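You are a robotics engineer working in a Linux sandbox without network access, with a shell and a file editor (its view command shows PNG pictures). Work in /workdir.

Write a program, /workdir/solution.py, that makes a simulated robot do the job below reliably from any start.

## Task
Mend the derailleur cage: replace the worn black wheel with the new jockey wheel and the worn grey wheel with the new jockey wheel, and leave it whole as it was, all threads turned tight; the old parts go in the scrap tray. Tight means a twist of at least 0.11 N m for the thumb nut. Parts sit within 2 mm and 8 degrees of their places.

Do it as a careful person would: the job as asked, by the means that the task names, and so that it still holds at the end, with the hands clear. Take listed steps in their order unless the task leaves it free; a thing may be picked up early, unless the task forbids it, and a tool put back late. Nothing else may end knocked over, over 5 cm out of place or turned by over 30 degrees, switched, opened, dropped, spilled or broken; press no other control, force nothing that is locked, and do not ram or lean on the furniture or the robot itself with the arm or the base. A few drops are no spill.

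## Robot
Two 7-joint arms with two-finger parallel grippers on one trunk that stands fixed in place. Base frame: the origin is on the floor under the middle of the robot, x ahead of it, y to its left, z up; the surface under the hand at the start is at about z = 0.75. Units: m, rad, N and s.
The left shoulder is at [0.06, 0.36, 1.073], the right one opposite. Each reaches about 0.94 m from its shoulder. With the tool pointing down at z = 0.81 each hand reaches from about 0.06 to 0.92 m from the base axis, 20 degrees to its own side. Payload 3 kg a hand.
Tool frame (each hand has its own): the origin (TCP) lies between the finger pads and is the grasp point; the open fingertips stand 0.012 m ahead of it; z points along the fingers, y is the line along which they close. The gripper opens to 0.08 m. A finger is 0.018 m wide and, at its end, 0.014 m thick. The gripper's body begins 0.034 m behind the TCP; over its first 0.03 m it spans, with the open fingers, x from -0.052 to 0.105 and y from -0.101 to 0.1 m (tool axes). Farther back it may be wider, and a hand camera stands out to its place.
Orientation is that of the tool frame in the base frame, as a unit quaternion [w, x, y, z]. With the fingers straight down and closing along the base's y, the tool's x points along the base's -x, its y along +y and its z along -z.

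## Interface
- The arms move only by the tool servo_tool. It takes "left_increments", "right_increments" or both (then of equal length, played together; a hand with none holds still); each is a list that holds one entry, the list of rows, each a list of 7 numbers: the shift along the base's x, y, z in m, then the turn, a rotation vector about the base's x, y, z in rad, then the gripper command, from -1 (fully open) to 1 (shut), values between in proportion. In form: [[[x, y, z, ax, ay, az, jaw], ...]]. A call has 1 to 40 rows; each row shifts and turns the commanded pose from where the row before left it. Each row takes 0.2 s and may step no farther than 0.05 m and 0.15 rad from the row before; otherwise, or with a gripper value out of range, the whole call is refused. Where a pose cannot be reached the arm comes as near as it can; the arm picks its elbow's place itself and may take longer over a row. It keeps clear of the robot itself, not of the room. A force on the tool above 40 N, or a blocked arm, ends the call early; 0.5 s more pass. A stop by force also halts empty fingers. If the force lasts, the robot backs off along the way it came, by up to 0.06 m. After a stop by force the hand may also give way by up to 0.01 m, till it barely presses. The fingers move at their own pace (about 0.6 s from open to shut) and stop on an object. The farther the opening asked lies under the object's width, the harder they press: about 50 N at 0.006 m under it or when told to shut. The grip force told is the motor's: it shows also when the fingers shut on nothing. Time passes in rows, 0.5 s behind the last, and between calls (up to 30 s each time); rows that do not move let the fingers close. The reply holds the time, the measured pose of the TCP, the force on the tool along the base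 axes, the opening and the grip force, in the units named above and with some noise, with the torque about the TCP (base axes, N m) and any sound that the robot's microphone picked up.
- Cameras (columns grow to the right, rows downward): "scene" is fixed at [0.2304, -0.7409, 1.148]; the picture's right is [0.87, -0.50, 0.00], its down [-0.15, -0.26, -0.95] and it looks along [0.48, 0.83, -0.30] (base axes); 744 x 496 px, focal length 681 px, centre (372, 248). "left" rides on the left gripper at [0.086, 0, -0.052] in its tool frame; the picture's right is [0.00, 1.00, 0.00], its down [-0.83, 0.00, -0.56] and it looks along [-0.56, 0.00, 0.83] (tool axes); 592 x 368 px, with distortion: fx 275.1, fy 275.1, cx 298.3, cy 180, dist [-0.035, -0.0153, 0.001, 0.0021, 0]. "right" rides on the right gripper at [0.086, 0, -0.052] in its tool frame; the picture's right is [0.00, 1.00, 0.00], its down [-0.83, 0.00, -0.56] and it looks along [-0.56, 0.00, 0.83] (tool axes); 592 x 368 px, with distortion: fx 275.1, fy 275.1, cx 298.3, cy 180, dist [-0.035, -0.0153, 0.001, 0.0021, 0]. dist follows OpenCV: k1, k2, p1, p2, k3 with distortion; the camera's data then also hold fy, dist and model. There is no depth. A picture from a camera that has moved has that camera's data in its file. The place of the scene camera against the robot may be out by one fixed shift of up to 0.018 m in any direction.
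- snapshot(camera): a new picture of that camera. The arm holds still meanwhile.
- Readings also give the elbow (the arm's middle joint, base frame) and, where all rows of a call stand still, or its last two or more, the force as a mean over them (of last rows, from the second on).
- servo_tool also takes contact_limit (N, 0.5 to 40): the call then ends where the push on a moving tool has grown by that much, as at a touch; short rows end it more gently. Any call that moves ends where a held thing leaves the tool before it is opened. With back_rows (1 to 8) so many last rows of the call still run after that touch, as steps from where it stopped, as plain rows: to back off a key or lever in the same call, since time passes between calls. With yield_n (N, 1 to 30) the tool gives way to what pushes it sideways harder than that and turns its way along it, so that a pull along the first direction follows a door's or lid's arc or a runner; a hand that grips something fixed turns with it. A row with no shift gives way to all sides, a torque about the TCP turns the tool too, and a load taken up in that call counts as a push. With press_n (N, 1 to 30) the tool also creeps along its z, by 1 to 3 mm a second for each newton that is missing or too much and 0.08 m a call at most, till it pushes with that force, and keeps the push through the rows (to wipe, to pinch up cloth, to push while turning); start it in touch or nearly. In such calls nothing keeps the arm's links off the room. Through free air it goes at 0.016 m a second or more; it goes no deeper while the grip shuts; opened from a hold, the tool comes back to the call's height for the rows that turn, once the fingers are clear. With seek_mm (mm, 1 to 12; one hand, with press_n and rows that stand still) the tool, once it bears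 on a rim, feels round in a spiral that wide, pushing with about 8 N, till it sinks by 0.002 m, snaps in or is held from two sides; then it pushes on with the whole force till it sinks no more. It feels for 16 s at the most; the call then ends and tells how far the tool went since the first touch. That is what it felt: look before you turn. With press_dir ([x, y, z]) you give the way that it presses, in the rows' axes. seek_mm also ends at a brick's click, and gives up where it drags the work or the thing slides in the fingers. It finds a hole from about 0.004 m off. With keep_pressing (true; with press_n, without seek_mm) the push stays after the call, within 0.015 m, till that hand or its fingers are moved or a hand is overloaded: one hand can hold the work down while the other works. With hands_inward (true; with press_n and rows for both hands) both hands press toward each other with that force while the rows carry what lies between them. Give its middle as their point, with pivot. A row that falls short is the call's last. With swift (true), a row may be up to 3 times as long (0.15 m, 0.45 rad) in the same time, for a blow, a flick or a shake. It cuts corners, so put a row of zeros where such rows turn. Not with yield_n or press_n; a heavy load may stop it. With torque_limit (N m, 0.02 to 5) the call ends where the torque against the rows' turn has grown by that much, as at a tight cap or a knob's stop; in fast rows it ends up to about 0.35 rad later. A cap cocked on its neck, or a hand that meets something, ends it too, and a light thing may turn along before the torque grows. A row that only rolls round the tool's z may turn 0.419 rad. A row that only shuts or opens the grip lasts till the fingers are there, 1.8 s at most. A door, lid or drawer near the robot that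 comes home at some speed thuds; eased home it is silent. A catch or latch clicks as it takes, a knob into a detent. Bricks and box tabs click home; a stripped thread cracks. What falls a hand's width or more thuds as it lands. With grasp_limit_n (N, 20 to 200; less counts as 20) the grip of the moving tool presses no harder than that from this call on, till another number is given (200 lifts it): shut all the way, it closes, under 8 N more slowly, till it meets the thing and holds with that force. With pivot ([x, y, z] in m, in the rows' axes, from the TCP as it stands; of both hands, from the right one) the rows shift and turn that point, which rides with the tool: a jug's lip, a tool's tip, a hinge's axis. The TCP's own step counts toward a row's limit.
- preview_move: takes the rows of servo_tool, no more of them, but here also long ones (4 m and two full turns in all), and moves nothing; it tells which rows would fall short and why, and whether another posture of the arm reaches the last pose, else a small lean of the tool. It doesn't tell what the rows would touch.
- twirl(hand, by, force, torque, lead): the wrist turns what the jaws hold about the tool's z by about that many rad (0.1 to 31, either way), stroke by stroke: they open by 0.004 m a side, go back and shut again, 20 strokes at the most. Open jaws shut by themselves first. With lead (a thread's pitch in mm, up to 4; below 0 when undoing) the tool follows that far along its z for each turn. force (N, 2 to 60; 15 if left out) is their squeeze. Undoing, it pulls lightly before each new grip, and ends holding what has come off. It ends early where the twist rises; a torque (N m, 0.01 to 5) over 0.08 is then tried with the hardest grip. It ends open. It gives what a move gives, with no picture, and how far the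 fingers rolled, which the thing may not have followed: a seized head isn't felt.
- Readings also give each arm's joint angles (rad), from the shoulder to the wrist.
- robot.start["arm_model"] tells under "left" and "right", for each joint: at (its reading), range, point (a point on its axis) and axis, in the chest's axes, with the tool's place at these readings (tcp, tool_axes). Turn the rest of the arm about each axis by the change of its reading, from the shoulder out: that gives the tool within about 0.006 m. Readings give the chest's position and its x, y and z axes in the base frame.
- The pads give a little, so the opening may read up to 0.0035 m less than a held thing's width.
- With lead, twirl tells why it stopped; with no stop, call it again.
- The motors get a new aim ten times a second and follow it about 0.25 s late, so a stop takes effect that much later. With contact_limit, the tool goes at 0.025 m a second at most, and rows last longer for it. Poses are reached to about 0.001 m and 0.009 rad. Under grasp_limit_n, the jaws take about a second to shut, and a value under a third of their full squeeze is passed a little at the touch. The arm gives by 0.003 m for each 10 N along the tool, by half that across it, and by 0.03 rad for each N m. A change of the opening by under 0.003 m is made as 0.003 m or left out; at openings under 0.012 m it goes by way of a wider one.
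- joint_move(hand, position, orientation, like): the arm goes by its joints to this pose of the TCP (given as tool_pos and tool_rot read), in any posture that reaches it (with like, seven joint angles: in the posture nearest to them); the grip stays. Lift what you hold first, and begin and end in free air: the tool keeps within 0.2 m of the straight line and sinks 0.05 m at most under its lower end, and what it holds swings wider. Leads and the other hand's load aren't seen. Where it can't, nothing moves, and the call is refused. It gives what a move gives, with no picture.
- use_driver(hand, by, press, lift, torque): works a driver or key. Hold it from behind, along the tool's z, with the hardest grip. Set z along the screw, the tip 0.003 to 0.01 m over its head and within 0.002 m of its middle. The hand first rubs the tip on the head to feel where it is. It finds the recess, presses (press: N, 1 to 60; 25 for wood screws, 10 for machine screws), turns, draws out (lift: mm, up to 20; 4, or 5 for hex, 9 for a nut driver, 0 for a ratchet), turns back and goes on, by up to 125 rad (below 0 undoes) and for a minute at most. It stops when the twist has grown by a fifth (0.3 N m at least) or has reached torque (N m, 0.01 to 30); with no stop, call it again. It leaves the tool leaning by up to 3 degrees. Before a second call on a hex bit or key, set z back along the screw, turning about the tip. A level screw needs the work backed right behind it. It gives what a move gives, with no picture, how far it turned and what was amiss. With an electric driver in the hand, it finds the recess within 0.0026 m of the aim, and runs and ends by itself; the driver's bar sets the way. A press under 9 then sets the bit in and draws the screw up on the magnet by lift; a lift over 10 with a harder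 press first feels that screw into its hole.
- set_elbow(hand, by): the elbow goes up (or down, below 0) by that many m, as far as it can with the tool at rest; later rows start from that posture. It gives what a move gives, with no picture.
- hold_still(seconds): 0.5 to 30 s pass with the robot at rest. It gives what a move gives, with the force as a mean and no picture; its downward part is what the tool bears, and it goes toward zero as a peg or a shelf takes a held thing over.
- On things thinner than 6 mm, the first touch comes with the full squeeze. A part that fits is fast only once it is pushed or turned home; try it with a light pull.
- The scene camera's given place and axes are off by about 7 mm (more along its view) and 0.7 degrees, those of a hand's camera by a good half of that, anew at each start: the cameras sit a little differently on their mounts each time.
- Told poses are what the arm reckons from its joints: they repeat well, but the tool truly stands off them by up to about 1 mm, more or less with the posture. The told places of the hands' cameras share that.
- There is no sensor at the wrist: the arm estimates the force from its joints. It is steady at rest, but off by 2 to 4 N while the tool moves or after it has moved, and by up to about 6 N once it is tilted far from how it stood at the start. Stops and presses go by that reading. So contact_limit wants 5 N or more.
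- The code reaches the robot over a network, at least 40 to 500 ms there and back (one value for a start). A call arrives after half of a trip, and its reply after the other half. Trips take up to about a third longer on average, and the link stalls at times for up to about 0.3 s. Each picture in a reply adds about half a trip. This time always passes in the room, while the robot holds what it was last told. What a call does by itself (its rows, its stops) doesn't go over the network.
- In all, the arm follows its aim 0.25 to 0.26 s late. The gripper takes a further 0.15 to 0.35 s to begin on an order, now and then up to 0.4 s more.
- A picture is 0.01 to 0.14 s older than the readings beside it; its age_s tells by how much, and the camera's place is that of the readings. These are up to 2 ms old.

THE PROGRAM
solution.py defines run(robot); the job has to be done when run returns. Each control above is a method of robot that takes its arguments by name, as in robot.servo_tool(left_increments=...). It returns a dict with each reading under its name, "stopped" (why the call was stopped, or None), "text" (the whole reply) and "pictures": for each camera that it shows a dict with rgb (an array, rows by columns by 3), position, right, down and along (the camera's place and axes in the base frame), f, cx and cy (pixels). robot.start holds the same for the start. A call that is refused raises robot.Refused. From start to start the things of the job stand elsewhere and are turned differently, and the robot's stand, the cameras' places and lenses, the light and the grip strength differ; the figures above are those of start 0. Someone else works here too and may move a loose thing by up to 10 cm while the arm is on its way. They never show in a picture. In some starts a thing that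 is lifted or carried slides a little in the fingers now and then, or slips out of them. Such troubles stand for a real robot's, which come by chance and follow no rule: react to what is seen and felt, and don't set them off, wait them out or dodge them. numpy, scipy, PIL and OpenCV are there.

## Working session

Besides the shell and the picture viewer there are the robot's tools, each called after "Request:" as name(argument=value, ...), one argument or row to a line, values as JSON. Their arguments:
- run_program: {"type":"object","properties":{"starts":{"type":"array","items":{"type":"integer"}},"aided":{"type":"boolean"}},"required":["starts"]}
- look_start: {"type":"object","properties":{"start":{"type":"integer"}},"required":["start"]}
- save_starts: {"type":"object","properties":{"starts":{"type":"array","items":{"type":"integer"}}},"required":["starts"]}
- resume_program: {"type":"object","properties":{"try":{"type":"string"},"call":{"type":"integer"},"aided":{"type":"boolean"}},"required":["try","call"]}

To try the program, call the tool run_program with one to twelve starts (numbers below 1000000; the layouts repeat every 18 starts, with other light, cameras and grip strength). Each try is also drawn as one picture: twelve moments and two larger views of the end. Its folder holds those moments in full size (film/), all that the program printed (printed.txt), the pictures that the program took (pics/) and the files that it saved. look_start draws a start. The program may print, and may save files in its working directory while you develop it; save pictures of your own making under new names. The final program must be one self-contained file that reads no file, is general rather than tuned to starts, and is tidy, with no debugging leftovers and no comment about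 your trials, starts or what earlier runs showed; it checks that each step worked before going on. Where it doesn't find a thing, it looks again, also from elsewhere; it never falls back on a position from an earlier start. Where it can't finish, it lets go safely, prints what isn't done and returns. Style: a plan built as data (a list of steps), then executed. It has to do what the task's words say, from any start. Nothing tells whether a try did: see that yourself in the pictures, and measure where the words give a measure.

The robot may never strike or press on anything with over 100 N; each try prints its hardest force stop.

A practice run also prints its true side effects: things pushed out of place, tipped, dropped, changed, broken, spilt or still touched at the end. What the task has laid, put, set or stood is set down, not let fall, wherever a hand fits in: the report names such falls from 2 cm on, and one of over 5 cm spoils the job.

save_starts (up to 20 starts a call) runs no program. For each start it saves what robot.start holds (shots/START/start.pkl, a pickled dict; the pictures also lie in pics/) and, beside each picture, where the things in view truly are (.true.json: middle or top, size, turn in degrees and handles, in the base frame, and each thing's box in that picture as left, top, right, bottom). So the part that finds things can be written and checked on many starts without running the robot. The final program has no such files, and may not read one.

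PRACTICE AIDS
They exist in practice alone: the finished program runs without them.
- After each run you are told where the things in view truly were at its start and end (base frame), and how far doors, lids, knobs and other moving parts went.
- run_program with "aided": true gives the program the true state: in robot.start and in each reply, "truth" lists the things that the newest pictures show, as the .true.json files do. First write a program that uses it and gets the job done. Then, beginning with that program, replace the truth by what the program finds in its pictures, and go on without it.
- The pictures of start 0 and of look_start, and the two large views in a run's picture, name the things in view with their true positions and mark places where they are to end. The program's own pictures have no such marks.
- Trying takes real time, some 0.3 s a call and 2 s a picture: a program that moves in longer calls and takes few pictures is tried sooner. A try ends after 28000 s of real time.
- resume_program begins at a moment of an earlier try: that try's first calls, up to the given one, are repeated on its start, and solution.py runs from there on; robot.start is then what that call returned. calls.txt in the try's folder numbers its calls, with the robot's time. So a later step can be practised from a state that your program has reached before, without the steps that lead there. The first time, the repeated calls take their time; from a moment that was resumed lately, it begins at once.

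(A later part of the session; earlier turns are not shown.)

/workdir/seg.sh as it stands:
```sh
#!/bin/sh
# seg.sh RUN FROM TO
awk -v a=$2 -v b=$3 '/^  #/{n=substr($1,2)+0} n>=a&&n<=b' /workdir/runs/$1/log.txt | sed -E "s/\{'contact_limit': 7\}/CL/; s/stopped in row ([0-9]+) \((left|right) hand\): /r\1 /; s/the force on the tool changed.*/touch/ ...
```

```bash
cd /workdir && sh seg.sh 011_start37 148 176 210; echo; sh seg.sh 011_start48 55 75 210; echo; sh seg.sh 011_start48 195 235 200
```

```text
 #148 t359 l 7r d[ 0. 0. 25.] CL -> [0.7477 0.0996 0.8471] yaw-1.33 tilt0.00 w0.0168 F[ 0.3 1.8 -1.6] j[ 0.4 -0. -1. ]
!! TEST drops plate
 #149 t363 l 17r d[-177.9 251. 27.8] a-0.28 -> [0.57 0.3501 0.875 ] yaw-1.61 tilt0.00 w0.0000 F[ 0.6 1.2 -1. ] j[ 0.1 -0.1 -1.6]
!! Trying to lay the plate aside: the plate has left the fingers.
 #150 t364 l 1r d[0. 0. 0.] -> [0.57 0.3501 0.875 ] yaw-1.61 tilt0.00 w0.0120 F[ 0.5 1.5 -1.1] j[ 0.1 -0.1 -1.6]
 #151 t366 l 2r d[ 0. 0. 30.] -> [0.5698 0.35 0.9053] yaw-1.61 tilt0.00 w0.0120 F[0.8 1.7 0. ] j[ 0.1 -0.1 -1.6]
 #152 t369 l 13r d[ 45.2 -93.7 104.7] a1.02 -> [0.6147 0.2564 1.0099] yaw-0.59 tilt0.00 w0.0120 F[1.8 2.6 1.8] j[ 0.2 -0. -0.4]
 #153 snap left
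 #154 t372 l 9r d[ -9. -41.1 0.1] a0.73 -> [0.6054 0.2153 1.0101] yaw0.14 tilt0.01 w0.0120 F[-0.1 -0.1 0.2] j[ 0.3 -0. 0.4]
 #155 snap left
 find plate: OK [0.6623 0.1585 0.75 ] yaw84.5 tilt0.0 ERR[ 0.3 -0.5 0.2] dyaw-0.5 (-95.0 tilt180) [*1.00/99 *1.00/99 0.31/6 0.31/6 *1.00/99 *1.00/99 0.34/7 0.34/7] 6.6s
 grip plate: cost 139.3 left twist-1.35 lean0.30 stretch0.548 at[0.6626 0.1618 0.7619] 0.0s
 #156 t384 l 22r d[ 12.4 -49.1 -135.1] a-1.81 -> [0.6181 0.1659 0.8743] yaw-1.66 tilt0.30 w0.0290 F[0.5 2.3 2. ] j[ 0.2 0.1 -1.7]
 #157 snap left
 #158 t387 l 5r d[ 44.5 -4.1 -29.3] a-0.01 -> [0.6632 0.1616 0.8456] yaw-1.67 tilt0.30 w0.0290 F[1.2 3.1 0.3] j[ 0.2 0.1 -1.7]
 #159 snap left
 find plate: OK [0.6628 0.1589 0.75 ] yaw84.6 tilt0.0 ERR[ 0.8 -0.1 0.2] dyaw-0.4 (-95.0 tilt180) [*0.93/88 *0.93/88 *0.93/88 *0.93/88] 0.2s
 grip plate: cost 139.4 left twist-1.35 lean0.30 stretch0.549 at[0.6631 0.1622 0.7619] 0.0s
 #160 t388 l 2r d[-0.1 0.6 -0.6] -> [0.6623 0.1622 0.8446] yaw-1.67 tilt0.30 w0.0290 F[1.1 2.4 0.7] j[ 0.2 0.1 -1.7]
 #161 t392 l 17r d[ 0. 0. -82.7] CL -> [0.6632 0.1626 0.7805] yaw-1.67 tilt0.30 w0.0290 F[0.8 0.9 1.6] j[ 0.2 0.1 -1.8] STOP r15 touch
 #162 t393 l 4r d[ 0. 0. -18.6] CL -> [0.6632 0.1622 0.7805] yaw-1.67 tilt0.30 w0.0290 F[0.2 0.8 2.8] j[ 0.2 0.1 -1.8] STOP r2 touch
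!! Trying to lay the plate aside: the fingers do not get down to the plate.
 #163 t394 l 1r d[0. 0. 0.] -> [0.6634 0.1624 0.7804] yaw-1.67 tilt0.30 w0.0290 F[0.6 0.5 2. ] j[ 0.2 0.1 -1.8]
 #164 t396 l 2r d[ 0. 0. 30.] -> [0.6624 0.1623 0.8101] yaw-1.67 tilt0.30 w0.0290 F[ 2.7 3.2 -1. ] j[ 0.2 0.1 -1.8]
 #165 t400 l 18r d[-40.2 32.3 199.9] a0.98 -> [0.6224 0.1943 1.0102] yaw-0.69 tilt0.00 w0.0290 F[0.8 3. 1.4] j[ 0.3 -0. -0.4]
 #166 snap left
 #167 t403 l 9r d[-13.5 -39.6 -0.2] a0.73 -> [0.6093 0.1546 1.0095] yaw0.04 tilt0.00 w0.0290 F[-0.3 2. 2.3] j[ 0.4 -0.1 0.4]
 #168 snap left
 find plate: OK [0.6624 0.1588 0.75 ] yaw84.4 tilt0.0 ERR[ 0.4 -0.2 0.2] dyaw-0.6 (-95.0 tilt180) [*0.98/90 *0.98/90 *0.98/90 *0.98/90] 0.2s
 grip plate: cost 143.7 left twist-1.35 lean0.30 stretch0.548 at[0.6628 0.162 0.7619] 0.0s
 #169 t408 l 21r d[ 8.7 11.8 -134.5] a-1.71 -> [0.6184 0.1665 0.8755] yaw-1.67 tilt0.30 w0.0290 F[2. 0.8 1.5] j[ 0.2 0. -1.8]
 #170 snap left
 #171 t411 l 5r d[ 44.4 -4.5 -30.5] -> [0.6628 0.1624 0.8443] yaw-1.67 tilt0.29 w0.0290 F[1.4 1.7 0. ] j[ 0.2 0. -1.7]
 #172 snap left
 find plate: OK [0.6626 0.159 0.75 ] yaw84.6 tilt0.0 ERR[0.6 0. 0.2] dyaw-0.4 (-95.0 tilt180) [*0.90/81 *0.90/81 *0.90/81 *0.90/81] 0.2s
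 grip plate: cost 144.1 left twist-1.35 lean0.30 stretch0.548 at[0.6629 0.1623 0.7619] 0.0s
 #173 t412 l 2r d[ 0.1 -0.1 0.7] -> [0.6628 0.1624 0.8457] yaw-1.67 tilt0.31 w0.0290 F[ 0.5 2.1 -0.2] j[ 0.2 0.1 -1.8]
 #174 t416 l 17r d[ 0. 0. -83.8] CL -> [0.6626 0.1619 0.7803] yaw-1.67 tilt0.31 w0.0290 F[0.4 3.2 2. ] j[ 0.2 0.1 -1.8] STOP r15 touch
 #175 t417 l 4r d[ 0. 0. -18.4] CL -> [0.6628 0.1619 0.7803] yaw-1.67 tilt0.31 w0.0290 F[-0.4 3.4 2.5] j[ 0.2 0.1 -1.8] STOP r2 touch
!! Trying to lay the plate aside: the fingers do not get down to the plate.
 #176 t418 l 1r d[0. 0. 0.] -> [0.6628 0.1619 0.7804] yaw-1.67 tilt0.31 w0.0290 F[-0.3 3.5 3. ] j[ 0.2 0.1 -1.8]

 #55 t154 l 27r d[ 0.8 36.5 -135.1] a-2.16 -> [0.6001 0.27 0.8748] yaw-1.98 tilt0.60 w0.0291 F[ 0.5 0.9 -1.7] j[ 0.1 0.2 -0.9]
 #56 snap left
 #57 t156 l 5r d[ 41.9 -17.8 -29.8] a-0.01 -> [0.6425 0.2523 0.8448] yaw-1.99 tilt0.61 w0.0291 F[ 1. -1. -1.5] j[ 0.1 0.2 -0.9]
 #58 snap left
 find first nut: OK [0.6465 0.2613 0.7615] yaw-123.5 tilt79.9 ERR[-1.2 0.2 4.4] dyaw130.5 (147.0 tilt90) [*0.64/46 *0.64/46 *0.67/46 *0.67/46 *0.75/55 *0.75/55] 0.1s
 grip first nut: cost 28.8 left twist-1.83 lean0.45 stretch0.501 at[0.642 0.2536 0.7707] 0.5s
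 #59 t157 l 3r d[-0.5 1.3 0.2] a-0.02 -> [0.6419 0.2537 0.8456] yaw-2.01 tilt0.45 w0.0291 F[-0.6 0.1 -2.1] j[ 0. 0.2 -1.1]
 #60 t161 l 15r d[ 0. 0. -74.9] CL -> [0.642 0.2534 0.7736] yaw-2.01 tilt0.45 w0.0291 F[-0.1 -1.4 -1.7] j[ 0.1 0.2 -0.9] STOP r15 touch
 #61 t162 l 1r d[ 0. 0. -2.9] CL -> [0.6421 0.2535 0.7736] yaw-2.01 tilt0.45 w0.0291 F[ 0. -1. -1.3] j[ 0.1 0.2 -0.9] STOP r1 touch
!! Trying to lay the first nut aside: the fingers do not get down to the first nut.
 #62 t163 l 1r d[0. 0. 0.] -> [0.6421 0.2535 0.7736] yaw-2.01 tilt0.45 w0.0291 F[ 0. -1.2 -1.5] j[ 0.1 0.2 -0.9]
 #63 t164 l 2r d[ 0. 0. 30.] -> [0.6418 0.2535 0.8028] yaw-2.01 tilt0.45 w0.0291 F[ 0.2 -1.1 -1.2] j[ 0. 0.2 -1. ]
 #64 t169 l 23r d[-40.9 36.8 207.2] a1.48 -> [0.6008 0.291 1.0104] yaw-0.52 tilt0.00 w0.0291 F[ 0.5 0.1 -0.9] j[-0.1 0.2 -0.4]
 #65 snap left
 #66 t172 l 9r d[ -6.9 -42.2 -0.4] a0.72 -> [0.5948 0.249 1.0103] yaw0.19 tilt0.00 w0.0291 F[-0.6 -0.3 0. ] j[-0. 0.2 0.4]
 #67 snap left
 find first nut: OK [0.6469 0.2622 0.7566] yaw-124.3 tilt89.7 ERR[-0.9 1.1 -1.4] dyaw129.8 (147.0 tilt90) [*0.80/60 *0.80/60 *0.78/59 *0.78/59 *0.80/60 *0.80/60] 0.1s
 grip first nut: cost 46.7 left twist-1.84 lean0.60 stretch0.502 at[0.6414 0.2526 0.7655] 0.5s
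 #68 t179 l 27r d[ 6.2 23.4 -135.3] a-2.22 -> [0.6009 0.2721 0.8746] yaw-2.02 tilt0.60 w0.0291 F[ 1. -1. -2.1] j[-0. 0.3 -0.9]
 #69 snap left
 #70 t180 l 5r d[ 40.5 -19.5 -29.6] -> [0.6415 0.2528 0.8453] yaw-2.03 tilt0.60 w0.0291 F[ 0.8 -0.3 -2.4] j[ 0. 0.3 -0.9]
 #71 snap left
 find first nut: OK [0.648 0.2608 0.7586] yaw-125.2 tilt88.1 ERR[ 0.2 -0.3 0.7] dyaw128.9 (147.0 tilt90) [0.61/44 0.61/44 0.62/48 0.62/48 *0.77/41 *0.77/41] 0.1s
 grip first nut: cost 46.3 left twist-1.86 lean0.60 stretch0.502 at[0.6428 0.2521 0.7663] 0.5s
 #72 t182 l 2r d[ 1.3 -0.7 -0.3] a-0.01 -> [0.6424 0.2514 0.8451] yaw-2.04 tilt0.60 w0.0291 F[ 0.9 -0.2 -2.1] j[ 0. 0.3 -0.9]
 #73 t186 l 16r d[ 0. 0. -78.8] CL -> [0.6427 0.2517 0.7739] yaw-2.04 tilt0.60 w0.0291 F[-0.2 -2.1 -1.1] j[ 0.1 0.2 -0.8] STOP r16 touch
 #74 t187 l 2r d[ 0. 0. -7.6] CL -> [0.6426 0.2517 0.7739] yaw-2.04 tilt0.60 w0.0291 F[ 0.4 -1.4 -1.8] j[ 0.1 0.2 -0.8] STOP r2 touch
!! Trying to lay the first nut aside: the fingers do not get down to the first nut.
 #75 t188 l 1r d[0. 0. 0.] -> [0.6427 0.2517 0.7739] yaw-2.04 tilt0.60 w0.0291 F[ 0.4 -1.4 -2.1] j[ 0.1 0.2 -0.8]

 #195 snap left
 #196 t454 l 5r d[-19.1 -40.1 -29.8] -> [0.6441 0.0455 0.8902] yaw2.69 tilt0.00 w0.0276 F[ 0.5 -0.6 -0.2] j[ 0.6 -0.1 -3.2]
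 #197 snap left
 find cage: OK [0.6711 0.0717 0.75 ] yaw-136.2 tilt0.0 ERR[ 0.1 -0.3] dyaw0.8 (-137.0 tilt0) [*0.75/352 *0.75/352 *0.76/352 *0.75/354] 0.2s
 find second nut: OK [0.6454 0.046 0.8197] yaw-131.8 tilt0.0 ERR[ 1.4 -0. 1.7] dyaw5.2 (-137.0 tilt0) [*0.93/68 *0.93/68 0.42/28 0.42/28 *0.92/68 *0.92/68] 0.1s
 grip second nut: cost 5.2 left twist-1.09 lean0.00 stretch0.577 at[0.6454 0.046 0.8339] 0.1s
 #198 t456 l 2r d[1.3 0.5 1.7] -> [0.6457 0.0468 0.8916] yaw2.69 tilt0.01 w0.0276 F[ 0.7 -0.8 0.1] j[ 0.6 -0.1 -3.2]
 #199 t458 l 12r d[ 0. 0. -57.7] CL -> [0.6462 0.0465 0.8342] yaw2.69 tilt0.01 w0.0276 F[ 0.7 -2. 0. ] j[ 0.6 -0.1 -3.2]
 #200 t460 l 2r d[-0.8 -0.5 -0.3] -> [0.6454 0.046 0.8342] yaw2.69 tilt0.00 w0.0276 F[ 0.2 -0.4 -0.6] j[ 0.6 -0.1 -3.2]
 #201 t461 l 1r d[0. 0. 0.] G200 -> [0.6454 0.046 0.8342] yaw2.69 tilt0.00 w0.0156 F[ 0.5 -0.1 -0.7] j[ 0.6 -0.1 -3.2]
 #202 t467 l 28r d[0. 0. 0.6] -> [0.6454 0.0461 0.8346] yaw2.69 tilt0.01 w0.0286 F[ 0.4 -2. -0.7] j[ 0.6 -0.1 -3.2]
 #203 t468 l 1r d[0. 0. 0.] G200 -> [0.6453 0.0459 0.8345] yaw2.69 tilt0.01 w0.0156 F[ 0.8 -1.3 -1.3] j[ 0.6 -0.1 -3.2]
 #204 t475 l 28r d[0. 0. 0.6] -> [0.645 0.0462 0.835 ] yaw2.69 tilt0.01 w0.0286 F[ 0.3 -0.5 -2.1] j[ 0.6 -0.1 -3.2]
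 #205 t476 l 1r d[0. 0. 0.] G200 -> [0.6449 0.046 0.8349] yaw2.69 tilt0.01 w0.0161 F[ 0.4 -0.8 -2. ] j[ 0.6 -0.1 -3.2]
 #206 t483 l 28r d[0. 0. 0.6] -> [0.6456 0.046 0.8362] yaw2.68 tilt0.01 w0.0286 F[-0.3 -0.8 -0.1] j[ 0.6 -0.1 -3.2]
 #207 t484 l 1r d[0. 0. 0.] G200 -> [0.6455 0.0459 0.8361] yaw2.69 tilt0.01 w0.0161 F[-0.8 -0.8 0. ] j[ 0.6 -0.1 -3.2]
 #208 t490 l 28r d[0. 0. 0.6] -> [0.6453 0.0464 0.8366] yaw2.69 tilt0.00 w0.0286 F[ 0.4 -1.2 -1.1] j[ 0.6 -0.1 -3.2]
 #209 t491 l 1r d[0. 0. 0.] G200 -> [0.6452 0.0461 0.8366] yaw2.69 tilt0.00 w0.0161 F[ 0.4 -1.2 -1. ] j[ 0.6 -0.1 -3.2]
 #210 t498 l 28r d[0. 0. 0.6] -> [0.6456 0.0461 0.8368] yaw2.69 tilt0.00 w0.0286 F[-0.6 -0.9 -0.3] j[ 0.6 -0.1 -3.2]
 #211 t499 l 1r d[0. 0. 0.] G200 -> [0.6454 0.046 0.8367] yaw2.69 tilt0.00 w0.0161 F[-0.9 -1.4 -0.1] j[ 0.6 -0.1 -3.2]
 #212 t502 l 14r d[0. 0. 0.] a4.80 -> [0.644 0.0457 0.8376] yaw1.22 tilt0.00 w0.0156 F[-1.9 -0.2 0.3] j[ 1.3 -0.9 1.2]
 #213 t504 l 7r d[ 0. 0. 25.] CL -> [0.644 0.0457 0.8376] yaw1.21 tilt0.00 w0.0156 F[-1.4 -0.9 0. ] j[ 1.3 -0.9 1.2] STOP r3 touch
!! Trying to undo the second nut: the second nut does not come off.
 #214 t505 l 1r d[0. 0. 0.] -> [0.6448 0.0462 0.8375] yaw1.21 tilt0.00 w0.0278 F[ 0.8 -1.1 0. ] j[ 1.3 -0.9 1.2]
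 #215 t506 l 2r d[ 0. 0. 30.] -> [0.645 0.0457 0.8678] yaw1.21 tilt0.00 w0.0278 F[ 0.9 -0.6 -0.4] j[ 1.3 -1. 1.2]
 grip second nut: cost 4.6 left twist0.90 lean0.00 stretch0.577 at[0.6454 0.046 0.8372] 0.1s
 #216 t511 l 21r d[-35. 314.2 282.2] a-1.21 -> [0.6097 0.3601 1.1498] yaw-0.01 tilt0.00 w0.0278 F[ 0. 0.1 -0.2] j[ 1.8 -1.9 -0.1]
 #217 t512 l set_elbow1r d[0. 0. 0.] {'by': 0.3} -> [0.6099 0.36 1.1499] yaw-0.00 tilt0.00 w0.0278 F[ 0.1 0.1 -0.3] j[ 1.8 -1.9 -0.1]
 #218 t515 l joint_move1r d[0. 0. 0.] {'position': [0.6099, 0.36, 1.1499], 'orientation': [0.002, 0.002, 1.0, -0.001], 'like': [0.026, -0.377, 0.01, 2.449, 0.005, 1.07, 0.033]} -> [0.6095 0.3599 1.149
 #219 t523 l 36r d[ 55.5 -273.4 -224.7] a-3.59 -> [0.6661 0.0869 0.9255] yaw2.69 tilt0.00 w0.0278 F[ 1.3 -0.6 -0.9] j[ 0.3 0.2 -3.1]
 #220 snap left
 #221 t525 l 5r d[-20.7 -40.9 -30.3] -> [0.6462 0.046 0.8943] yaw2.69 tilt0.00 w0.0278 F[ 0. -0.9 -0.6] j[ 0.3 0.2 -3. ]
 #222 snap left
 find cage: OK [0.6711 0.0717 0.75 ] yaw-136.2 tilt0.0 ERR[ 0.1 -0.3] dyaw0.8 (-137.0 tilt0) [*0.87/378 *0.88/378 *0.87/378 *0.88/378] 0.2s
 find second nut: OK [0.6454 0.0459 0.823 ] yaw-133.9 tilt0.0 ERR[ 1.4 -0.1 1. ] dyaw-181.9 (48.0 tilt0) [*0.98/76 *0.98/76 *0.96/74 *0.96/74 0.47/34 0.47/34] 0.1s
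 grip second nut: cost 5.3 left twist-1.13 lean0.00 stretch0.577 at[0.6454 0.0459 0.8372] 0.1s
 #223 t526 l 2r d[-0.8 -0.1 0.9] -> [0.6446 0.0463 0.8957] yaw2.69 tilt0.00 w0.0278 F[ 1. -0.7 0. ] j[ 0.3 0.2 -3. ]
 #224 t530 l 12r d[ 0. 0. -58.5] CL -> [0.6451 0.0459 0.8363] yaw2.69 tilt0.00 w0.0278 F[ 0.9 -0.7 0.5] j[ 0.3 0.2 -3. ]
 #225 t530 l 2r d[0.3 0. 0.9] -> [0.6449 0.0459 0.838 ] yaw2.69 tilt0.00 w0.0278 F[ 0.4 -1. 0.5] j[ 0.3 0.2 -3. ]
 #226 t531 l 2r d[ 0.5 0. -0.8] -> [0.6457 0.0468 0.837 ] yaw2.69 tilt0.01 w0.0278 F[ 0. -1.3 0.3] j[ 0.3 0.2 -3. ]
 #227 t532 l 2r d[-0.3 -0.9 0.2] -> [0.6456 0.0454 0.8368] yaw2.68 tilt0.01 w0.0278 F[-0.6 -0.9 0.2] j[ 0.4 0.2 -3. ]
 #228 t533 l 1r d[0. 0. 0.] G200 -> [0.6459 0.0457 0.8372] yaw2.68 tilt0.01 w0.0159 F[0.3 0.4 1. ] j[ 0.4 0.2 -3. ]
 #229 t540 l 28r d[0. 0. 0.6] -> [0.6459 0.0453 0.838 ] yaw2.69 tilt0.01 w0.0286 F[ 0.6 -0.4 -0.6] j[ 0.3 0.2 -3. ]
 #230 t541 l 1r d[0. 0. 0.] G200 -> [0.6461 0.0453 0.8379] yaw2.69 tilt0.01 w0.0161 F[ 0.8 0.6 -0.5] j[ 0.3 0.2 -3. ]
 #231 t545 l 14r d[0. 0. 0.] a4.80 -> [0.6437 0.0444 0.8385] yaw1.20 tilt0.01 w0.0156 F[-4.2 0.3 2.3] j[ 1.1 -0.7 1.3]
 #232 t546 l 7r d[ 0. 0. 25.] CL -> [0.6437 0.0444 0.8385] yaw1.20 tilt0.00 w0.0156 F[-3.4 -1.3 -0.9] j[ 1.1 -0.7 1.3] STOP r3 touch
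!! Trying to undo the second nut: the second nut does not come off.
 #233 t547 l 1r d[0. 0. 0.] -> [0.6458 0.0451 0.8388] yaw1.20 tilt0.00 w0.0278 F[-0.1 -1. -0.8] j[ 1.1 -0.7 1.3]
 #234 t548 l 2r d[ 0. 0. 30.] -> [0.6455 0.0455 0.8683] yaw1.20 tilt0.00 w0.0278 F[-0.1 -1.7 -0.8] j[ 1.1 -0.7 1.3]
 grip second nut: cost 4.7 left twist0.87 lean0.00 stretch0.577 at[0.6454 0.0459 0.8372] 0.1s
 #235 t556 l 39r d[-0.1 0.4 26.9] a-4.79 -> [0.6454 0.0451 0.8956] yaw2.69 tilt0.00 w0.0278 F[-0.4 -0.1 -0.9] j[ 0.4 0.1 -3.1]
```

```bash
cd /workdir && sh seg.sh 011_start46 293 352 210; ls runs/011_start46 runs/011_start44 runs/011_start50
```

```text
 #293 t681 l 7r d[ 0. 0. 25.] CL -> [0.5183 0.3727 0.8033] yaw-1.52 tilt0.00 w0.0172 F[ 1.6 0.9 -1. ] j[-0. 0. -1.5]
!! TEST drops plate
 #294 t686 l 20r d[ 62.1 -275.1 106.8] a-0.16 -> [0.5806 0.0975 0.9102] yaw-1.68 tilt0.00 w0.0000 F[-1.1 1.7 0. ] j[ 0.3 0.2 -1.1]
!! Trying to put the plate back: the plate has left the fingers.
 #295 t687 l 1r d[0. 0. 0.] -> [0.5806 0.0975 0.9102] yaw-1.68 tilt0.00 w0.0121 F[-1.1 1.5 -0.1] j[ 0.3 0.2 -1.1]
 #296 t689 l 2r d[ 0. 0. 30.] -> [0.5807 0.0975 0.9404] yaw-1.68 tilt0.01 w0.0121 F[-0.2 2.1 -1.3] j[ 0.2 0.2 -1.2]
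 #297 t692 l 13r d[-74.2 170.3 69.6] a1.08 -> [0.5066 0.2675 1.0092] yaw-0.61 tilt0.01 w0.0121 F[0.9 1.4 0.2] j[ 0.1 0.1 -0.4]
 #298 snap left
 #299 t696 l 9r d[-10.5 -40.5 0.8] a0.71 -> [0.4953 0.2272 1.0106] yaw0.11 tilt0.01 w0.0121 F[0.7 0.7 0.8] j[0.1 0.2 0.4]
 #300 snap left
 find plate: OK [0.5187 0.3722 0.771 ] yaw-87.5 tilt0.0 ERR[-0.3 0.2 0.2] dyaw-0.5 (-87.0 tilt0) [0.24/22 0.24/22 0.22/16 0.22/16 *0.99/94 *0.99/94 *1.00/93 *1.00/93] 8.0s
 grip plate: cost 1.1 left twist-1.55 lean0.00 stretch0.381 at[0.5187 0.3722 0.7774] 0.0s
 #301 t709 l 19r d[ -21.5 143.1 -135.6] a-1.63 -> [0.4736 0.37 0.8748] yaw-1.53 tilt0.00 w0.0289 F[-0.2 0.7 1.2] j[ 0.2 -0.2 -1.5]
 #302 snap left
 #303 t712 l 5r d[ 45.1 2.2 -29.8] -> [0.5189 0.3723 0.8451] yaw-1.53 tilt0.00 w0.0289 F[ 1. -1. 0.4] j[ 0.1 -0.2 -1.6]
 #304 snap left
 find plate: OK [0.5187 0.3721 0.771 ] yaw-87.4 tilt0.0 ERR[-0.3 0.1 0.2] dyaw-0.4 (-87.0 tilt0) [*1.00/103 *1.00/103 *1.00/103 *1.00/103] 0.2s
 grip plate: cost 0.5 left twist-1.55 lean0.00 stretch0.381 at[0.5187 0.3721 0.7774] 0.0s
 #305 t714 l 2r d[-0.2 -0.2 -0.1] -> [0.5188 0.3725 0.8452] yaw-1.53 tilt0.00 w0.0289 F[ 1. -1. 0.3] j[ 0.1 -0.2 -1.6]
 #306 t718 l 14r d[ 0. 0. -67.7] CL -> [0.5185 0.3721 0.7781] yaw-1.53 tilt0.00 w0.0289 F[-1.3 -0.5 0.2] j[ 0.1 -0.1 -1.7]
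 #307 t719 l 1r d[0. 0. 0.] G200 -> [0.5184 0.372 0.7783] yaw-1.53 tilt0.00 w0.0172 F[-1.3 -0.3 0.4] j[ 0.1 -0.1 -1.7]
 #308 t722 l 7r d[ 0. 0. 25.] CL -> [0.5186 0.3726 0.8031] yaw-1.53 tilt0.00 w0.0172 F[ 0. 0.5 -0.1] j[ 0.1 -0.1 -1.7]
 #309 t726 l 15r d[ 61.8 -275. 107.3] a-0.16 -> [0.5808 0.0964 0.91 ] yaw-1.68 tilt0.01 w0.0172 F[1.2 1.9 0.2] j[ 0.5 -0. -1.2]
 #310 snap left
 #311 t728 l 5r d[ 44.4 -3.8 -29.5] -> [0.6253 0.093 0.8805] yaw-1.68 tilt0.01 w0.0172 F[-1.1 1.8 2.2] j[ 0.4 -0. -1.2]
 #312 snap left
 find cage: OK [0.625 0.0926 0.75 ] yaw-96.5 tilt0.0 ERR[-0. 0.6] dyaw-0.5 (-96.0 tilt0) [*0.83/233 *0.83/229 *0.83/233 *0.83/229] 0.2s
 #313 snap left
 hold plate: steady off[0.1 0. 7.3] [0.6253 0.0931 0.8732] yaw-96.3 tilt0.5 ERR[ 0.3 0.1 -0.6] dyaw-0.3 (-96.0 tilt0) 2.0s
 #314 t733 l 2r d[-0.4 -0.5 0. ] -> [0.6242 0.0927 0.8806] yaw-1.68 tilt0.00 w0.0172 F[-0.7 1.6 2.3] j[ 0.4 -0. -1.2]
 #315 t736 l 9r d[ 0. 0. -43.3] CL -> [0.6248 0.0922 0.8378] yaw-1.68 tilt0.01 w0.0172 F[-2.1 2.5 0.6] j[ 0.4 0. -1.2]
 #316 t739 l 12r d[ 0. 0. -22.3] CL -> [0.6251 0.0919 0.8227] yaw-1.68 tilt0.00 w0.0172 F[-2.5 1.5 1.4] j[ 0.4 0. -1.2] STOP r11 touch
 #317 t740 l 4r d[ 0. 0. -7.2] CL -> [0.6252 0.092 0.8227] yaw-1.68 tilt0.00 w0.0172 F[-2.3 1.7 1.3] j[ 0.4 0. -1.2] STOP r3 touch
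 #318 snap left
 hold plate: steady off[ 0.1 -0. 7.3] [0.6252 0.0921 0.8154] yaw-96.2 tilt0.0 ERR[ 0.2 0.1 -0.4] dyaw-0.2 (-96.0 tilt0) 2.1s
 #319 t745 l 1r d[0. 0. 0.] -> [0.6252 0.092 0.8228] yaw-1.68 tilt0.00 w0.0289 F[-2.1 1.5 1.4] j[ 0.4 0. -1.2]
 #320 t746 l 2r d[ 0. 0. 30.] -> [0.6244 0.0927 0.8525] yaw-1.68 tilt0.00 w0.0289 F[-1.8 -0.3 0.9] j[ 0.4 0. -1.2]
 #321 t748 l 2r d[ 0.5 -0.1 27.1] -> [0.6253 0.0922 0.8799] yaw-1.68 tilt0.00 w0.0289 F[0.3 0.8 0.7] j[ 0.4 0. -1.2]
 #322 snap left
 #323 t750 l 5r d[-45.1 5.4 29.6] -> [0.5801 0.0975 0.9092] yaw-1.68 tilt0.01 w0.0289 F[ 0.5 3.1 -0.8] j[ 0.4 0. -1.2]
 #324 snap left
 find cage: OK [0.6252 0.092 0.75 ] yaw-96.6 tilt0.0 ERR[ 0.2 -0. ] dyaw-0.6 (-96.0 tilt0) [*0.88/322 *0.87/322 *0.88/322 *0.87/322] 0.3s
 find plate: OK [0.6253 0.0916 0.8152] yaw-96.6 tilt0.0 ERR[ 0.3 -0.4 -0.6] dyaw-0.6 (-96.0 tilt0) [*0.93/95 *0.93/95 *0.93/95 *0.93/95] 0.2s
== set the first nut on its stud (t750)
 grip first nut: cost 2.9 left twist-1.02 lean0.00 stretch0.337 at[0.4718 0.3681 0.7732] 0.2s
 #325 t755 l 12r d[-146.3 246.4 -34.2] a0.68 -> [0.4337 0.3445 0.8746] yaw-1.01 tilt0.00 w0.0289 F[-2.9 2. -0.4] j[ 0.2 -0.2 -0.9]
 #326 snap left
 #327 t758 l 5r d[ 38.1 23.6 -29.6] -> [0.4714 0.3682 0.8459] yaw-1.00 tilt0.00 w0.0289 F[-0.5 1.6 0.3] j[ 0.2 -0.2 -1.1]
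 #328 snap left
 find board: OK [0.5691 0.3746 0.75 ] yaw-87.1 tilt0.0 ERR[ 0.1 -0.4] dyaw-0.1 (-87.0 tilt0) [*1.00/117 *1.00/117 *0.99/123 *1.00/117] 0.2s
 find first nut: OK [0.4722 0.3676 0.759 ] yaw-110.3 tilt0.0 ERR[0.2 0.6 0. ] dyaw127.8 (163.0 tilt0) [*1.00/79 *1.00/79 0.51/36 0.51/36 *1.00/79 *1.00/79] 0.1s
 grip first nut: cost 2.8 left twist-0.94 lean0.00 stretch0.337 at[0.4722 0.3676 0.7732] 0.2s
 #329 t760 l 2r d[ 0.8 -0.6 -0.9] a0.07 -> [0.4721 0.3674 0.8451] yaw-0.93 tilt0.00 w0.0289 F[0.6 1.1 0.5] j[ 0.2 -0.2 -1. ]
 #330 t764 l 15r d[ 0. 0. -71.9] CL -> [0.4723 0.3676 0.7729] yaw-0.92 tilt0.00 w0.0289 F[-1.6 0.1 1. ] j[ 0.1 -0.1 -1.1]
 #331 t766 l 1r d[0. 0. 0.] G200 -> [0.4723 0.3676 0.7729] yaw-0.92 tilt0.00 w0.0168 F[-1.5 0.2 0.9] j[ 0.1 -0.1 -1.1]
 #332 t768 l 7r d[ 0. 0. 25.] CL -> [0.4721 0.3672 0.7978] yaw-0.92 tilt0.00 w0.0168 F[-0.7 2.3 -0.2] j[ 0.2 -0.1 -1.1]
 #333 t772 l 14r d[ 114.6 -252.4 127.2] a-0.33 -> [0.5863 0.1143 0.925 ] yaw-1.26 tilt0.00 w0.0168 F[-0.3 0.2 -0.6] j[ 0.5 -0. -0.8]
 #334 snap left
 #335 t774 l 5r d[ 43.2 14.4 -30.1] -> [0.6297 0.1295 0.8951] yaw-1.26 tilt0.00 w0.0168 F[-0.7 1.1 -0.9] j[ 0.4 -0. -0.9]
 #336 snap left
 find cage: OK [0.6248 0.0923 0.75 ] yaw-96.5 tilt0.0 ERR[-0.2 0.3] dyaw-0.5 (-96.0 tilt0) [*0.81/261 *0.81/260 *0.82/263 *0.81/259] 0.2s
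 #337 snap left
 hold first nut: steady off[ 0.1 -0.2 13.9] [0.6295 0.1295 0.8812] yaw-129.3 tilt0.1 ERR[ 0.5 0.5 -0.8] dyaw127.7 (144.0 tilt0) 0.5s
 #338 t778 l 2r d[-0.4 -0.5 -0.2] -> [0.6293 0.1279 0.8951] yaw-1.26 tilt0.00 w0.0168 F[-0.4 1. -1. ] j[ 0.4 -0. -0.9]
 #339 t779 l 2r d[-0. 1.1 -0.2] -> [0.6296 0.1294 0.8953] yaw-1.26 tilt0.01 w0.0168 F[-0.3 0.5 -0.9] j[ 0.4 -0. -0.9]
 #340 t782 l 11r d[ 0. 0. -51.4] CL -> [0.6292 0.1301 0.8427] yaw-1.26 tilt0.01 w0.0168 F[0. 0.1 2.3] j[ 0.4 -0. -0.9]
 #341 t784 l 2r d[ 0.1 -1.1 1.2] -> [0.6292 0.1288 0.8438] yaw-1.26 tilt0.00 w0.0168 F[-0.2 0.7 2. ] j[ 0.4 -0. -0.9]
 #342 t786 l 7r d[ 0. 0. -13.9] CL -> [0.6289 0.1288 0.8402] yaw-1.26 tilt0.00 w0.0168 F[0.3 1.5 1.2] j[ 0.4 -0. -0.9] STOP r5 touch
 #343 t787 l 6r d[ 0. 0. -10.3] CL -> [0.629 0.1288 0.8403] yaw-1.26 tilt0.00 w0.0160 F[-0.1 1. 1.1] j[ 0.4 -0. -0.9] STOP r3 touch
 #344 t805 l 3r d[0. 0. 0.] SEEK -> [0.6281 0.1296 0.8361] yaw-1.25 tilt0.00 w0.0160 F[1.6 1.9 5.8] j[ 0.4 -0. -0.9]
!! Trying to set the first nut on its stud: the first nut does not go down to its place.
 #345 t806 l 8r d[ 0. 0. 30.] CL -> [0.6281 0.1296 0.8361] yaw-1.25 tilt0.00 w0.0160 F[ 4.2 -0.5 -0.5] j[ 0.4 -0. -0.9] STOP r2 touch
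 #346 t809 l 11r d[-71.3 214.9 39. ] a0.44 -> [0.555 0.3443 0.8747] yaw-0.81 tilt0.01 w0.0160 F[1.4 1.3 1.7] j[ 0.2 -0.2 -0.8]
 #347 snap left
 #348 t812 l 5r d[ 34.3 31.4 -29.7] a0.01 -> [0.589 0.3757 0.8458] yaw-0.81 tilt0.01 w0.0160 F[-1.3 0.7 0. ] j[ 0.1 -0.2 -0.9]
 #349 snap left
 find board: OK [0.5693 0.3755 0.75 ] yaw-87.0 tilt0.0 ERR[0.3 0.5] dyaw0.0 (-87.0 tilt0) [*0.93/124 *0.94/123 *0.93/124 *0.94/123] 0.2s
 #350 snap left
 hold first nut: SLID off[ 1.6 0.4 16.8] [0.5881 0.3771 0.829 ] yaw-105.2 tilt19.0 ERR[ 0. -0.2 -0.3] dyaw137.9 (158.0 tilt19) 0.5s
 #351 t816 l 7r d[-119. -2.3 -0.8] a0.01 -> [0.4692 0.3731 0.8448] yaw-0.80 tilt0.33 w0.0160 F[-1.1 1.4 -0.3] j[ 0. 0. -1.8]
 #352 t820 l 13r d[ 0. 0. -61.3] CL -> [0.4697 0.3727 0.7835] yaw-0.80 tilt0.33 w0.0160 F[-2.2 2.3 1.7] j[ 0. 0. -2.2]
runs/011_start44:
calls.pkl
calls.pkl1
calls.txt
film
film.png
log.txt
pics
printed.txt
solution.py

runs/011_start46:
calls.pkl
calls.pkl1
calls.txt
film
film.png
log.txt
pics
printed.txt
solution.py

runs/011_start50:
calls.pkl
calls.pkl1
calls.txt
film
film.png
log.txt
pics
printed.txt
solution.py
```

```bash
cd /workdir && sh seg.sh 011_start41 155 176 210; echo; grep -n "TEST drops plate" runs/011_start51/log.txt; sh summ.sh 011_start51 | cut -c1-150 | head -30; grep -h -B1 seek_mm runs/0*/log.txt | grep -v '^--' | sed -E 's/.*-> \[ ?([-0-9. ]+)\].* w([0-9.]+) .*j\[[^]]*\]/\1 \2/' | awk 'NR%2{z=$3;next}{printf "%.1f %s\n", (z-$3)*1000, substr($0, index($0,"hand):"), 45)}' | sort -n | tr '\n' ';' | cut -c1-3000
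```

```text
 #155 snap left
 find plate: OK [0.7322 0.2641 0.75 ] yaw-44.2 tilt0.0 ERR[-0.8 -0.9 0.2] dyaw-0.2 (-44.0 tilt0) [0.34/26 0.34/26 0.59/0 0.59/0 0.53/56 0.53/56 0.60/1 0.60/1] 7.2s
 grip plate: cost 53.7 left twist-0.63 lean0.30 stretch0.558 at[0.7298 0.2664 0.7619] 0.0s
 #156 t388 l 16r d[ 97.6 -33.6 -134.9] a-1.00 -> [0.6986 0.2337 0.8748] yaw-0.77 tilt0.30 w0.0290 F[ 0.1 0.4 -1.2] j[ 0.2 -0. -0.9]
 #157 snap left
 #158 t390 l 5r d[ 31.2 32.7 -29.8] -> [0.7301 0.2662 0.8446] yaw-0.77 tilt0.30 w0.0290 F[ 0.9 0. -1.1] j[ 0.1 -0. -1. ]
 #159 snap left
 find plate: OK [0.7328 0.2651 0.75 ] yaw-44.3 tilt0.0 ERR[-0.2 0.1 0.2] dyaw-0.3 (-44.0 tilt0) [*0.87/83 *0.87/83 *0.87/83 *0.87/83] 0.2s
 grip plate: cost 52.4 left twist-0.64 lean0.30 stretch0.559 at[0.7304 0.2674 0.7619] 0.0s
 #160 t391 l 2r d[0.3 1.2 0.4] -> [0.7298 0.2673 0.8461] yaw-0.77 tilt0.30 w0.0290 F[ 0.3 -0.3 -0.8] j[ 0.1 -0. -1. ]
 #161 t395 l 17r d[ 0. 0. -84.2] CL -> [0.7298 0.2669 0.7644] yaw-0.77 tilt0.30 w0.0290 F[ 0.7 -1.2 -0.7] j[ 0.1 0. -1.1] STOP r17 touch
 #162 t396 l 1r d[ 0. 0. -2.5] CL -> [0.7298 0.267 0.7643] yaw-0.77 tilt0.30 w0.0288 F[-1.8 -1.3 5.3] j[ 0.1 0. -1.1]
!! Trying to lay the plate aside: the fingers do not get down to the plate.
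 #163 t397 l 1r d[0. 0. 0.] -> [0.7298 0.267 0.7643] yaw-0.77 tilt0.30 w0.0288 F[-1.5 -1.2 4.9] j[ 0.1 0. -1.1]
 #164 t398 l 2r d[ 0. 0. 30.] -> [0.7296 0.267 0.7914] yaw-0.77 tilt0.30 w0.0290 F[ 0.6 0.4 -2.3] j[ 0.1 0. -1.1]
 #165 t402 l 14r d[-43.2 25.8 218.6] a0.27 -> [0.6872 0.293 1.0106] yaw-0.51 tilt0.01 w0.0290 F[ 1.1 -0.7 -1.3] j[ 0.3 -0.2 -0.4]
 #166 snap left
 #167 t404 l 9r d[ -6.6 -41.8 -0.6] a0.73 -> [0.6803 0.251 1.0095] yaw0.23 tilt0.00 w0.0290 F[ 0.4 -0.4 -0.8] j[ 0.4 -0.2 0.3]
 #168 snap left
 find plate: OK [0.7321 0.2649 0.75 ] yaw-44.3 tilt0.0 ERR[-0.9 -0.1 0.2] dyaw-0.3 (-44.0 tilt0) [*1.00/98 *1.00/98 *1.00/98 *1.00/98] 0.2s
 grip plate: cost 57.7 left twist-0.64 lean0.30 stretch0.558 at[0.7297 0.2672 0.7619] 0.0s
 #169 t408 l 16r d[ 18. -16. -134.5] a-1.00 -> [0.6987 0.2353 0.8752] yaw-0.77 tilt0.30 w0.0290 F[-0.4 -0.4 -0.8] j[ 0.2 -0. -1. ]
 #170 snap left
 #171 t410 l 5r d[ 31. 31.9 -30.2] -> [0.7291 0.2673 0.8451] yaw-0.77 tilt0.30 w0.0290 F[ 1.8 -0.6 -1. ] j[ 0.1 -0. -1. ]
 #172 snap left
 find plate: OK [0.7327 0.2653 0.75 ] yaw-44.1 tilt0.0 ERR[-0.3 0.3 0.2] dyaw-0.1 (-44.0 tilt0) [*0.92/91 *0.92/91 *0.92/91 *0.92/91] 0.2s
 grip plate: cost 55.4 left twist-0.63 lean0.30 stretch0.559 at[0.7304 0.2676 0.7619] 0.0s
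 #173 t412 l 2r d[ 1.3 0.3 -0.1] -> [0.7306 0.2673 0.8448] yaw-0.77 tilt0.30 w0.0290 F[ 1.9 -0.2 -1.3] j[ 0.1 -0. -1. ]
 #174 t416 l 17r d[ 0. 0. -82.9] CL -> [0.7304 0.2674 0.7645] yaw-0.77 tilt0.30 w0.0290 F[-0.2 -0.8 -0.9] j[ 0.1 0. -1.1] STOP r17 touch
 #175 t417 l 1r d[ 0. 0. -2.6] CL -> [0.7305 0.2674 0.7645] yaw-0.77 tilt0.30 w0.0286 F[-2.9 -0.7 4.9] j[ 0.1 0. -1.1]
!! Trying to lay the plate aside: the fingers do not get down to the plate.
 #176 t417 l 1r d[0. 0. 0.] -> [0.7305 0.2674 0.7645] yaw-0.77 tilt0.30 w0.0286 F[-2.6 -0.7 4.8] j[ 0.1 0. -1.1]

173:!! TEST drops plate
--- runs/011_start51 == end (t509)
   #7 !! TEST moved cage by 0.038
   #47 !! TEST drops first nut
   #48 !! Trying to lay the first nut aside: the first nut has left the fingers.
   #102 !! TEST moved board by 0.098
   #130 !! TEST drops plate
   #131 !! Trying to lay the plate aside: the plate has left the fingers.
   #139   #139 t324 l set_elbow1r d[0. 0. 0.] a0.00 {'by': 0.3} -> [0.6102 0.3598 1.1503] yaw-0.00 tilt0.00 w0.0120 F[ 0.   0.  -0.3] Tz0.01 j[ 1.2 -1
   #146 !! Trying to lay the plate aside: the fingers do not get down to the plate.
   #159 !! Trying to lay the plate aside: the fingers do not get down to the plate.
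   #172 !! Trying to lay the plate aside: the fingers do not get down to the plate.
   #185 !! Trying to lay the plate aside: the fingers do not get down to the plate.
   #198 !! Trying to lay the plate aside: the fingers do not get down to the plate.
   #211 !! Trying to lay the plate aside: the fingers do not get down to the plate.
   #224 !! Trying to lay the plate aside: the fingers do not get down to the plate.
   #237 !! Trying to lay the plate aside: the fingers do not get down to the plate.
   #250 !! Trying to lay the plate aside: the fingers do not get down to the plate.
   #255 !! Not done: lay the plate aside; scrap the worn black wheel; fit a new wheel in its place; scrap the worn grey wheel; fit a new wheel in its 
-0.1 hand): it sank and bears again, or is held fr;0.0 hand): it sank and bears again, or is held fr;0.0 hand): it sank and bears again, or is held fr;0.0 hand): it sank and bears again, or is held fr;0.0 hand): it sank and bears again, or is held fr;0.0 hand): it sank and bears again, or is held fr;0.0 hand): it sank and bears again, or is held fr;0.0 hand): it sank and bears again, or is held fr;0.0 hand): it sank and bears again, or is held fr;0.0 hand): it sank and bears again, or is held fr;0.0 hand): it sank and bears again, or is held fr;0.0 hand): it sank and bears again, or is held fr;0.0 hand): it sank and bears again, or is held fr;0.0 hand): it sank and bears again, or is held fr;0.0 hand): it sank and bears again, or is held fr;0.0 hand): it sank and bears again, or is held fr;0.0 hand): it sank and bears again, or is held fr;0.0 hand): it sank and bears again, or is held fr;0.0 hand): it sank and bears again, or is held fr;0.0 hand): it sank and bears again, or is held fr;0.0 hand): it sank and bears again, or is held fr;3.7 hand):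 it sank and bears again, or is held fr;3.9 hand): it sank and bears again, or is held fr;3.9 hand): it sank and bears again, or is held fr;3.9 hand): it sank and bears again, or is held fr;4.0 hand): it sank and bears again, or is held fr;4.0 hand): it sank and bears again, or is held fr;4.1 hand): it sank and bears again, or is held fr;4.1 hand): it sank and bears again, or is held fr;4.2 0.6281 0.1296 0.8361 0.0160;4.7 hand): it sank and bears again, or is held fr;4.9 hand): it sank and bears again, or is held fr;8.8 hand): it sank and bears again, or is held fr;8.9 hand): it sank and bears again, or is held fr;9.0 hand): it sank and bears again, or is held fr;9.1 hand): it sank and bears again, or is held fr;9.4 hand): it sank and bears again, or is held fr;9.4 hand): it sank and bears again, or is held fr;9.5 hand): it sank and bears again, or is held fr;10.3 hand): it sank and bears again, or is held fr;11.7 hand): it sank and bears again, or is held fr;
```

```bash
cd /workdir && for f in runs/0*/log.txt; do grep -h -B1 seek_mm $f | grep -v '^--' | sed -E 's/.*-> \[ ?([-0-9. ]+)\].* w([0-9.]+) .*j\[[^]]*\]/\1 \2/' | awk -v f=$f 'NR%2{z=$3;next}{printf "%s z%.4f %.1f w%s; ", substr(f,6,11), z, (z-$3)*1000, $4}'; done; echo; sh seg.sh 011_start51 143 147 200; sh seg.sh 011_start41 140 148 200
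```

```text
008_start0/ z0.0000 0.0 w3r; 008_start0/ z0.0000 0.0 w3r; 008_start0/ z0.0000 0.0 w3r; 008_start0/ z0.0000 0.0 w3r; 008_start0/ z0.0000 0.0 w3r; 008_start0/ z0.0000 0.0 w3r; 008_start0/ z0.0000 0.0 w3r; 008_start0/ z0.0000 0.0 w3r; 008_start0/ z0.0000 0.0 w3r; 008_start9/ z0.0000 0.0 w3r; 009_start1/ z0.0000 0.0 w3r; 009_start1/ z0.0000 0.0 w3r; 009_start11 z0.0000 0.0 w3r; 009_start11 z0.0000 0.0 w3r; 009_start15 z0.0000 0.0 w3r; 009_start16 z0.0000 0.0 w3r; 009_start2/ z0.0000 0.0 w3r; 009_start5/ z0.0000 0.0 w3r; 009_start5/ z0.0000 0.0 w3r; 009_start7/ z0.0000 0.0 w3r; 010_start13 z0.8231 9.1 w0.0480; 010_start13 z0.8406 3.9 w0.0168; 010_start13 z0.8405 4.0 w0.0168; 010_start16 z0.8401 3.9 w0.0168; 010_start24 z0.8404 4.1 w0.0159; 010_start28 z0.8324 10.3 w0.0168; 010_start28 z0.8405 4.1 w0.0158; 010_start32 z0.8247 9.0 w0.0475; 010_start32 z0.8331 11.7 w0.0166; 010_start32 z0.8402 3.7 w0.0158; 010_start35 z0.8232 9.4 w0.0477; 011_start39 z0.8279 9.4 w0.0479; 011_start39 z0.8274 8.8 w0.0479; 011_start39 z0.8411 3.9 w0.0163; 011_start44 z0.8409 4.9 w0.0160; 011_start46 z0.8403 4.2 w0.0160; 011_start46 z0.8477 4.7 w0.0168; 011_start48 z0.8268 -0.1 w0.0476; 011_start48 z0.8269 9.5 w0.0476; 011_start48 z0.8233 8.9 w0.0478; 011_start48 z0.8404 4.0 w0.0161; 
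 #143 snap left
 find plate: OK [0.5492 0.3532 0.7599] yaw38.3 tilt0.0 ERR[-0.8 0.2 1.2] dyaw0.3 (-142.0 tilt180) [*0.93/96 *0.93/96 *0.93/96 *0.93/96] 0.2s
 grip plate: cost 16.9 left twist0.68 lean0.00 stretch0.412 at[0.5492 0.3532 0.7715] 0.0s
 #144 t330 l 2r d[-0.3 0. 0.7] a0.01 -> [0.5493 0.3535 0.8453] yaw0.67 tilt0.01 w0.0290 F[-1.1 0.1 -0.5] j[ 0.9 -0.8 0.3]
 #145 t334 l 15r d[ 0. 0. -73.8] CL -> [0.5497 0.3533 0.7786] yaw0.67 tilt0.01 w0.0290 F[-0.8 0.4 0.9] j[ 0.7 -0.6 0.1] STOP r15 touch
 #146 t335 l 2r d[ 0. 0. -7.1] CL -> [0.5497 0.3532 0.7786] yaw0.67 tilt0.01 w0.0290 F[-0.4 0.2 1.1] j[ 0.7 -0.6 0.1] STOP r2 touch
!! Trying to lay the plate aside: the fingers do not get down to the plate.
 #147 t336 l 1r d[0. 0. 0.] -> [0.5497 0.3532 0.7786] yaw0.67 tilt0.01 w0.0290 F[-0.6 0.3 1.3] j[ 0.7 -0.6 0.1]
 #140 snap left
 find board: OK [0.6707 0.423 0.75 ] yaw-83.6 tilt0.0 ERR[-0.3 1. ] dyaw-0.6 (-83.0 tilt0) [*1.00/40 *1.00/40 *1.00/38 *1.00/40] 0.1s
 find second nut: OK [0.69 0.4259 0.759 ] yaw11.3 tilt0.0 ERR[-0. 0.9 -0. ] dyaw148.3 (-137.0 tilt0) [*0.93/71 *0.93/71 *0.94/73 *0.94/73 0.34/23 0.34/23] 0.1s
== lay the plate aside (t351)
 grip plate: cost 0.9 left twist-0.66 lean0.00 stretch0.616 at[0.7308 0.1518 0.8216] 0.0s
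 #141 t354 l 13r d[ 8.4 -343.5 34.4] a-1.07 -> [0.6937 0.1264 0.9094] yaw-0.96 tilt0.01 w0.0288 F[ 2.1 -0.5 -0.7] j[ 0.6 -0.3 -0.7]
 #142 snap left
 #143 t356 l 5r d[ 37.1 25.4 -29.7] -> [0.7306 0.1518 0.8798] yaw-0.96 tilt0.01 w0.0288 F[ 1.8 0. -0.8] j[ 0.5 -0.3 -0.8]
 #144 snap left
 find cage: OK [0.731 0.1516 0.75 ] yaw-55.0 tilt0.0 ERR[-0. 0.6] dyaw-0.0 (-55.0 tilt0) [*0.82/299 *0.82/300 *0.82/299 *0.82/300] 0.2s
 find plate: OK [0.7311 0.1515 0.8152] yaw-54.9 tilt0.0 ERR[ 0.1 0.5 -0.5] dyaw0.1 (-55.0 tilt0) [*0.87/86 *0.87/86 *0.87/86 *0.87/86] 0.2s
 grip plate: cost 0.7 left twist-0.66 lean0.00 stretch0.616 at[0.7311 0.1515 0.8216] 0.0s
 #145 t358 l 2r d[ 0.5 -0.3 -0.1] -> [0.7308 0.1518 0.8796] yaw-0.96 tilt0.01 w0.0288 F[ 1.8 0.1 -0.3] j[ 0.5 -0.2 -0.8]
 #146 t361 l 12r d[ 0. 0. -58.] CL -> [0.7313 0.1513 0.8222] yaw-0.96 tilt0.01 w0.0288 F[ 1.5 0.1 -0.5] j[ 0.5 -0.2 -0.8]
 #147 t362 l 1r d[0. 0. 0.] G200 -> [0.7313 0.1513 0.8221] yaw-0.96 tilt0.01 w0.0168 F[ 1.6 0. -0.6] j[ 0.5 -0.2 -0.8]
 #148 t364 l 7r d[ 0. 0. 25.] CL -> [0.7309 0.1515 0.8477] yaw-0.96 tilt0.01 w0.0168 F[ 0.8 -0.5 -0.7] j[ 0.5 -0.2 -0.8]
!! TEST drops plate
```

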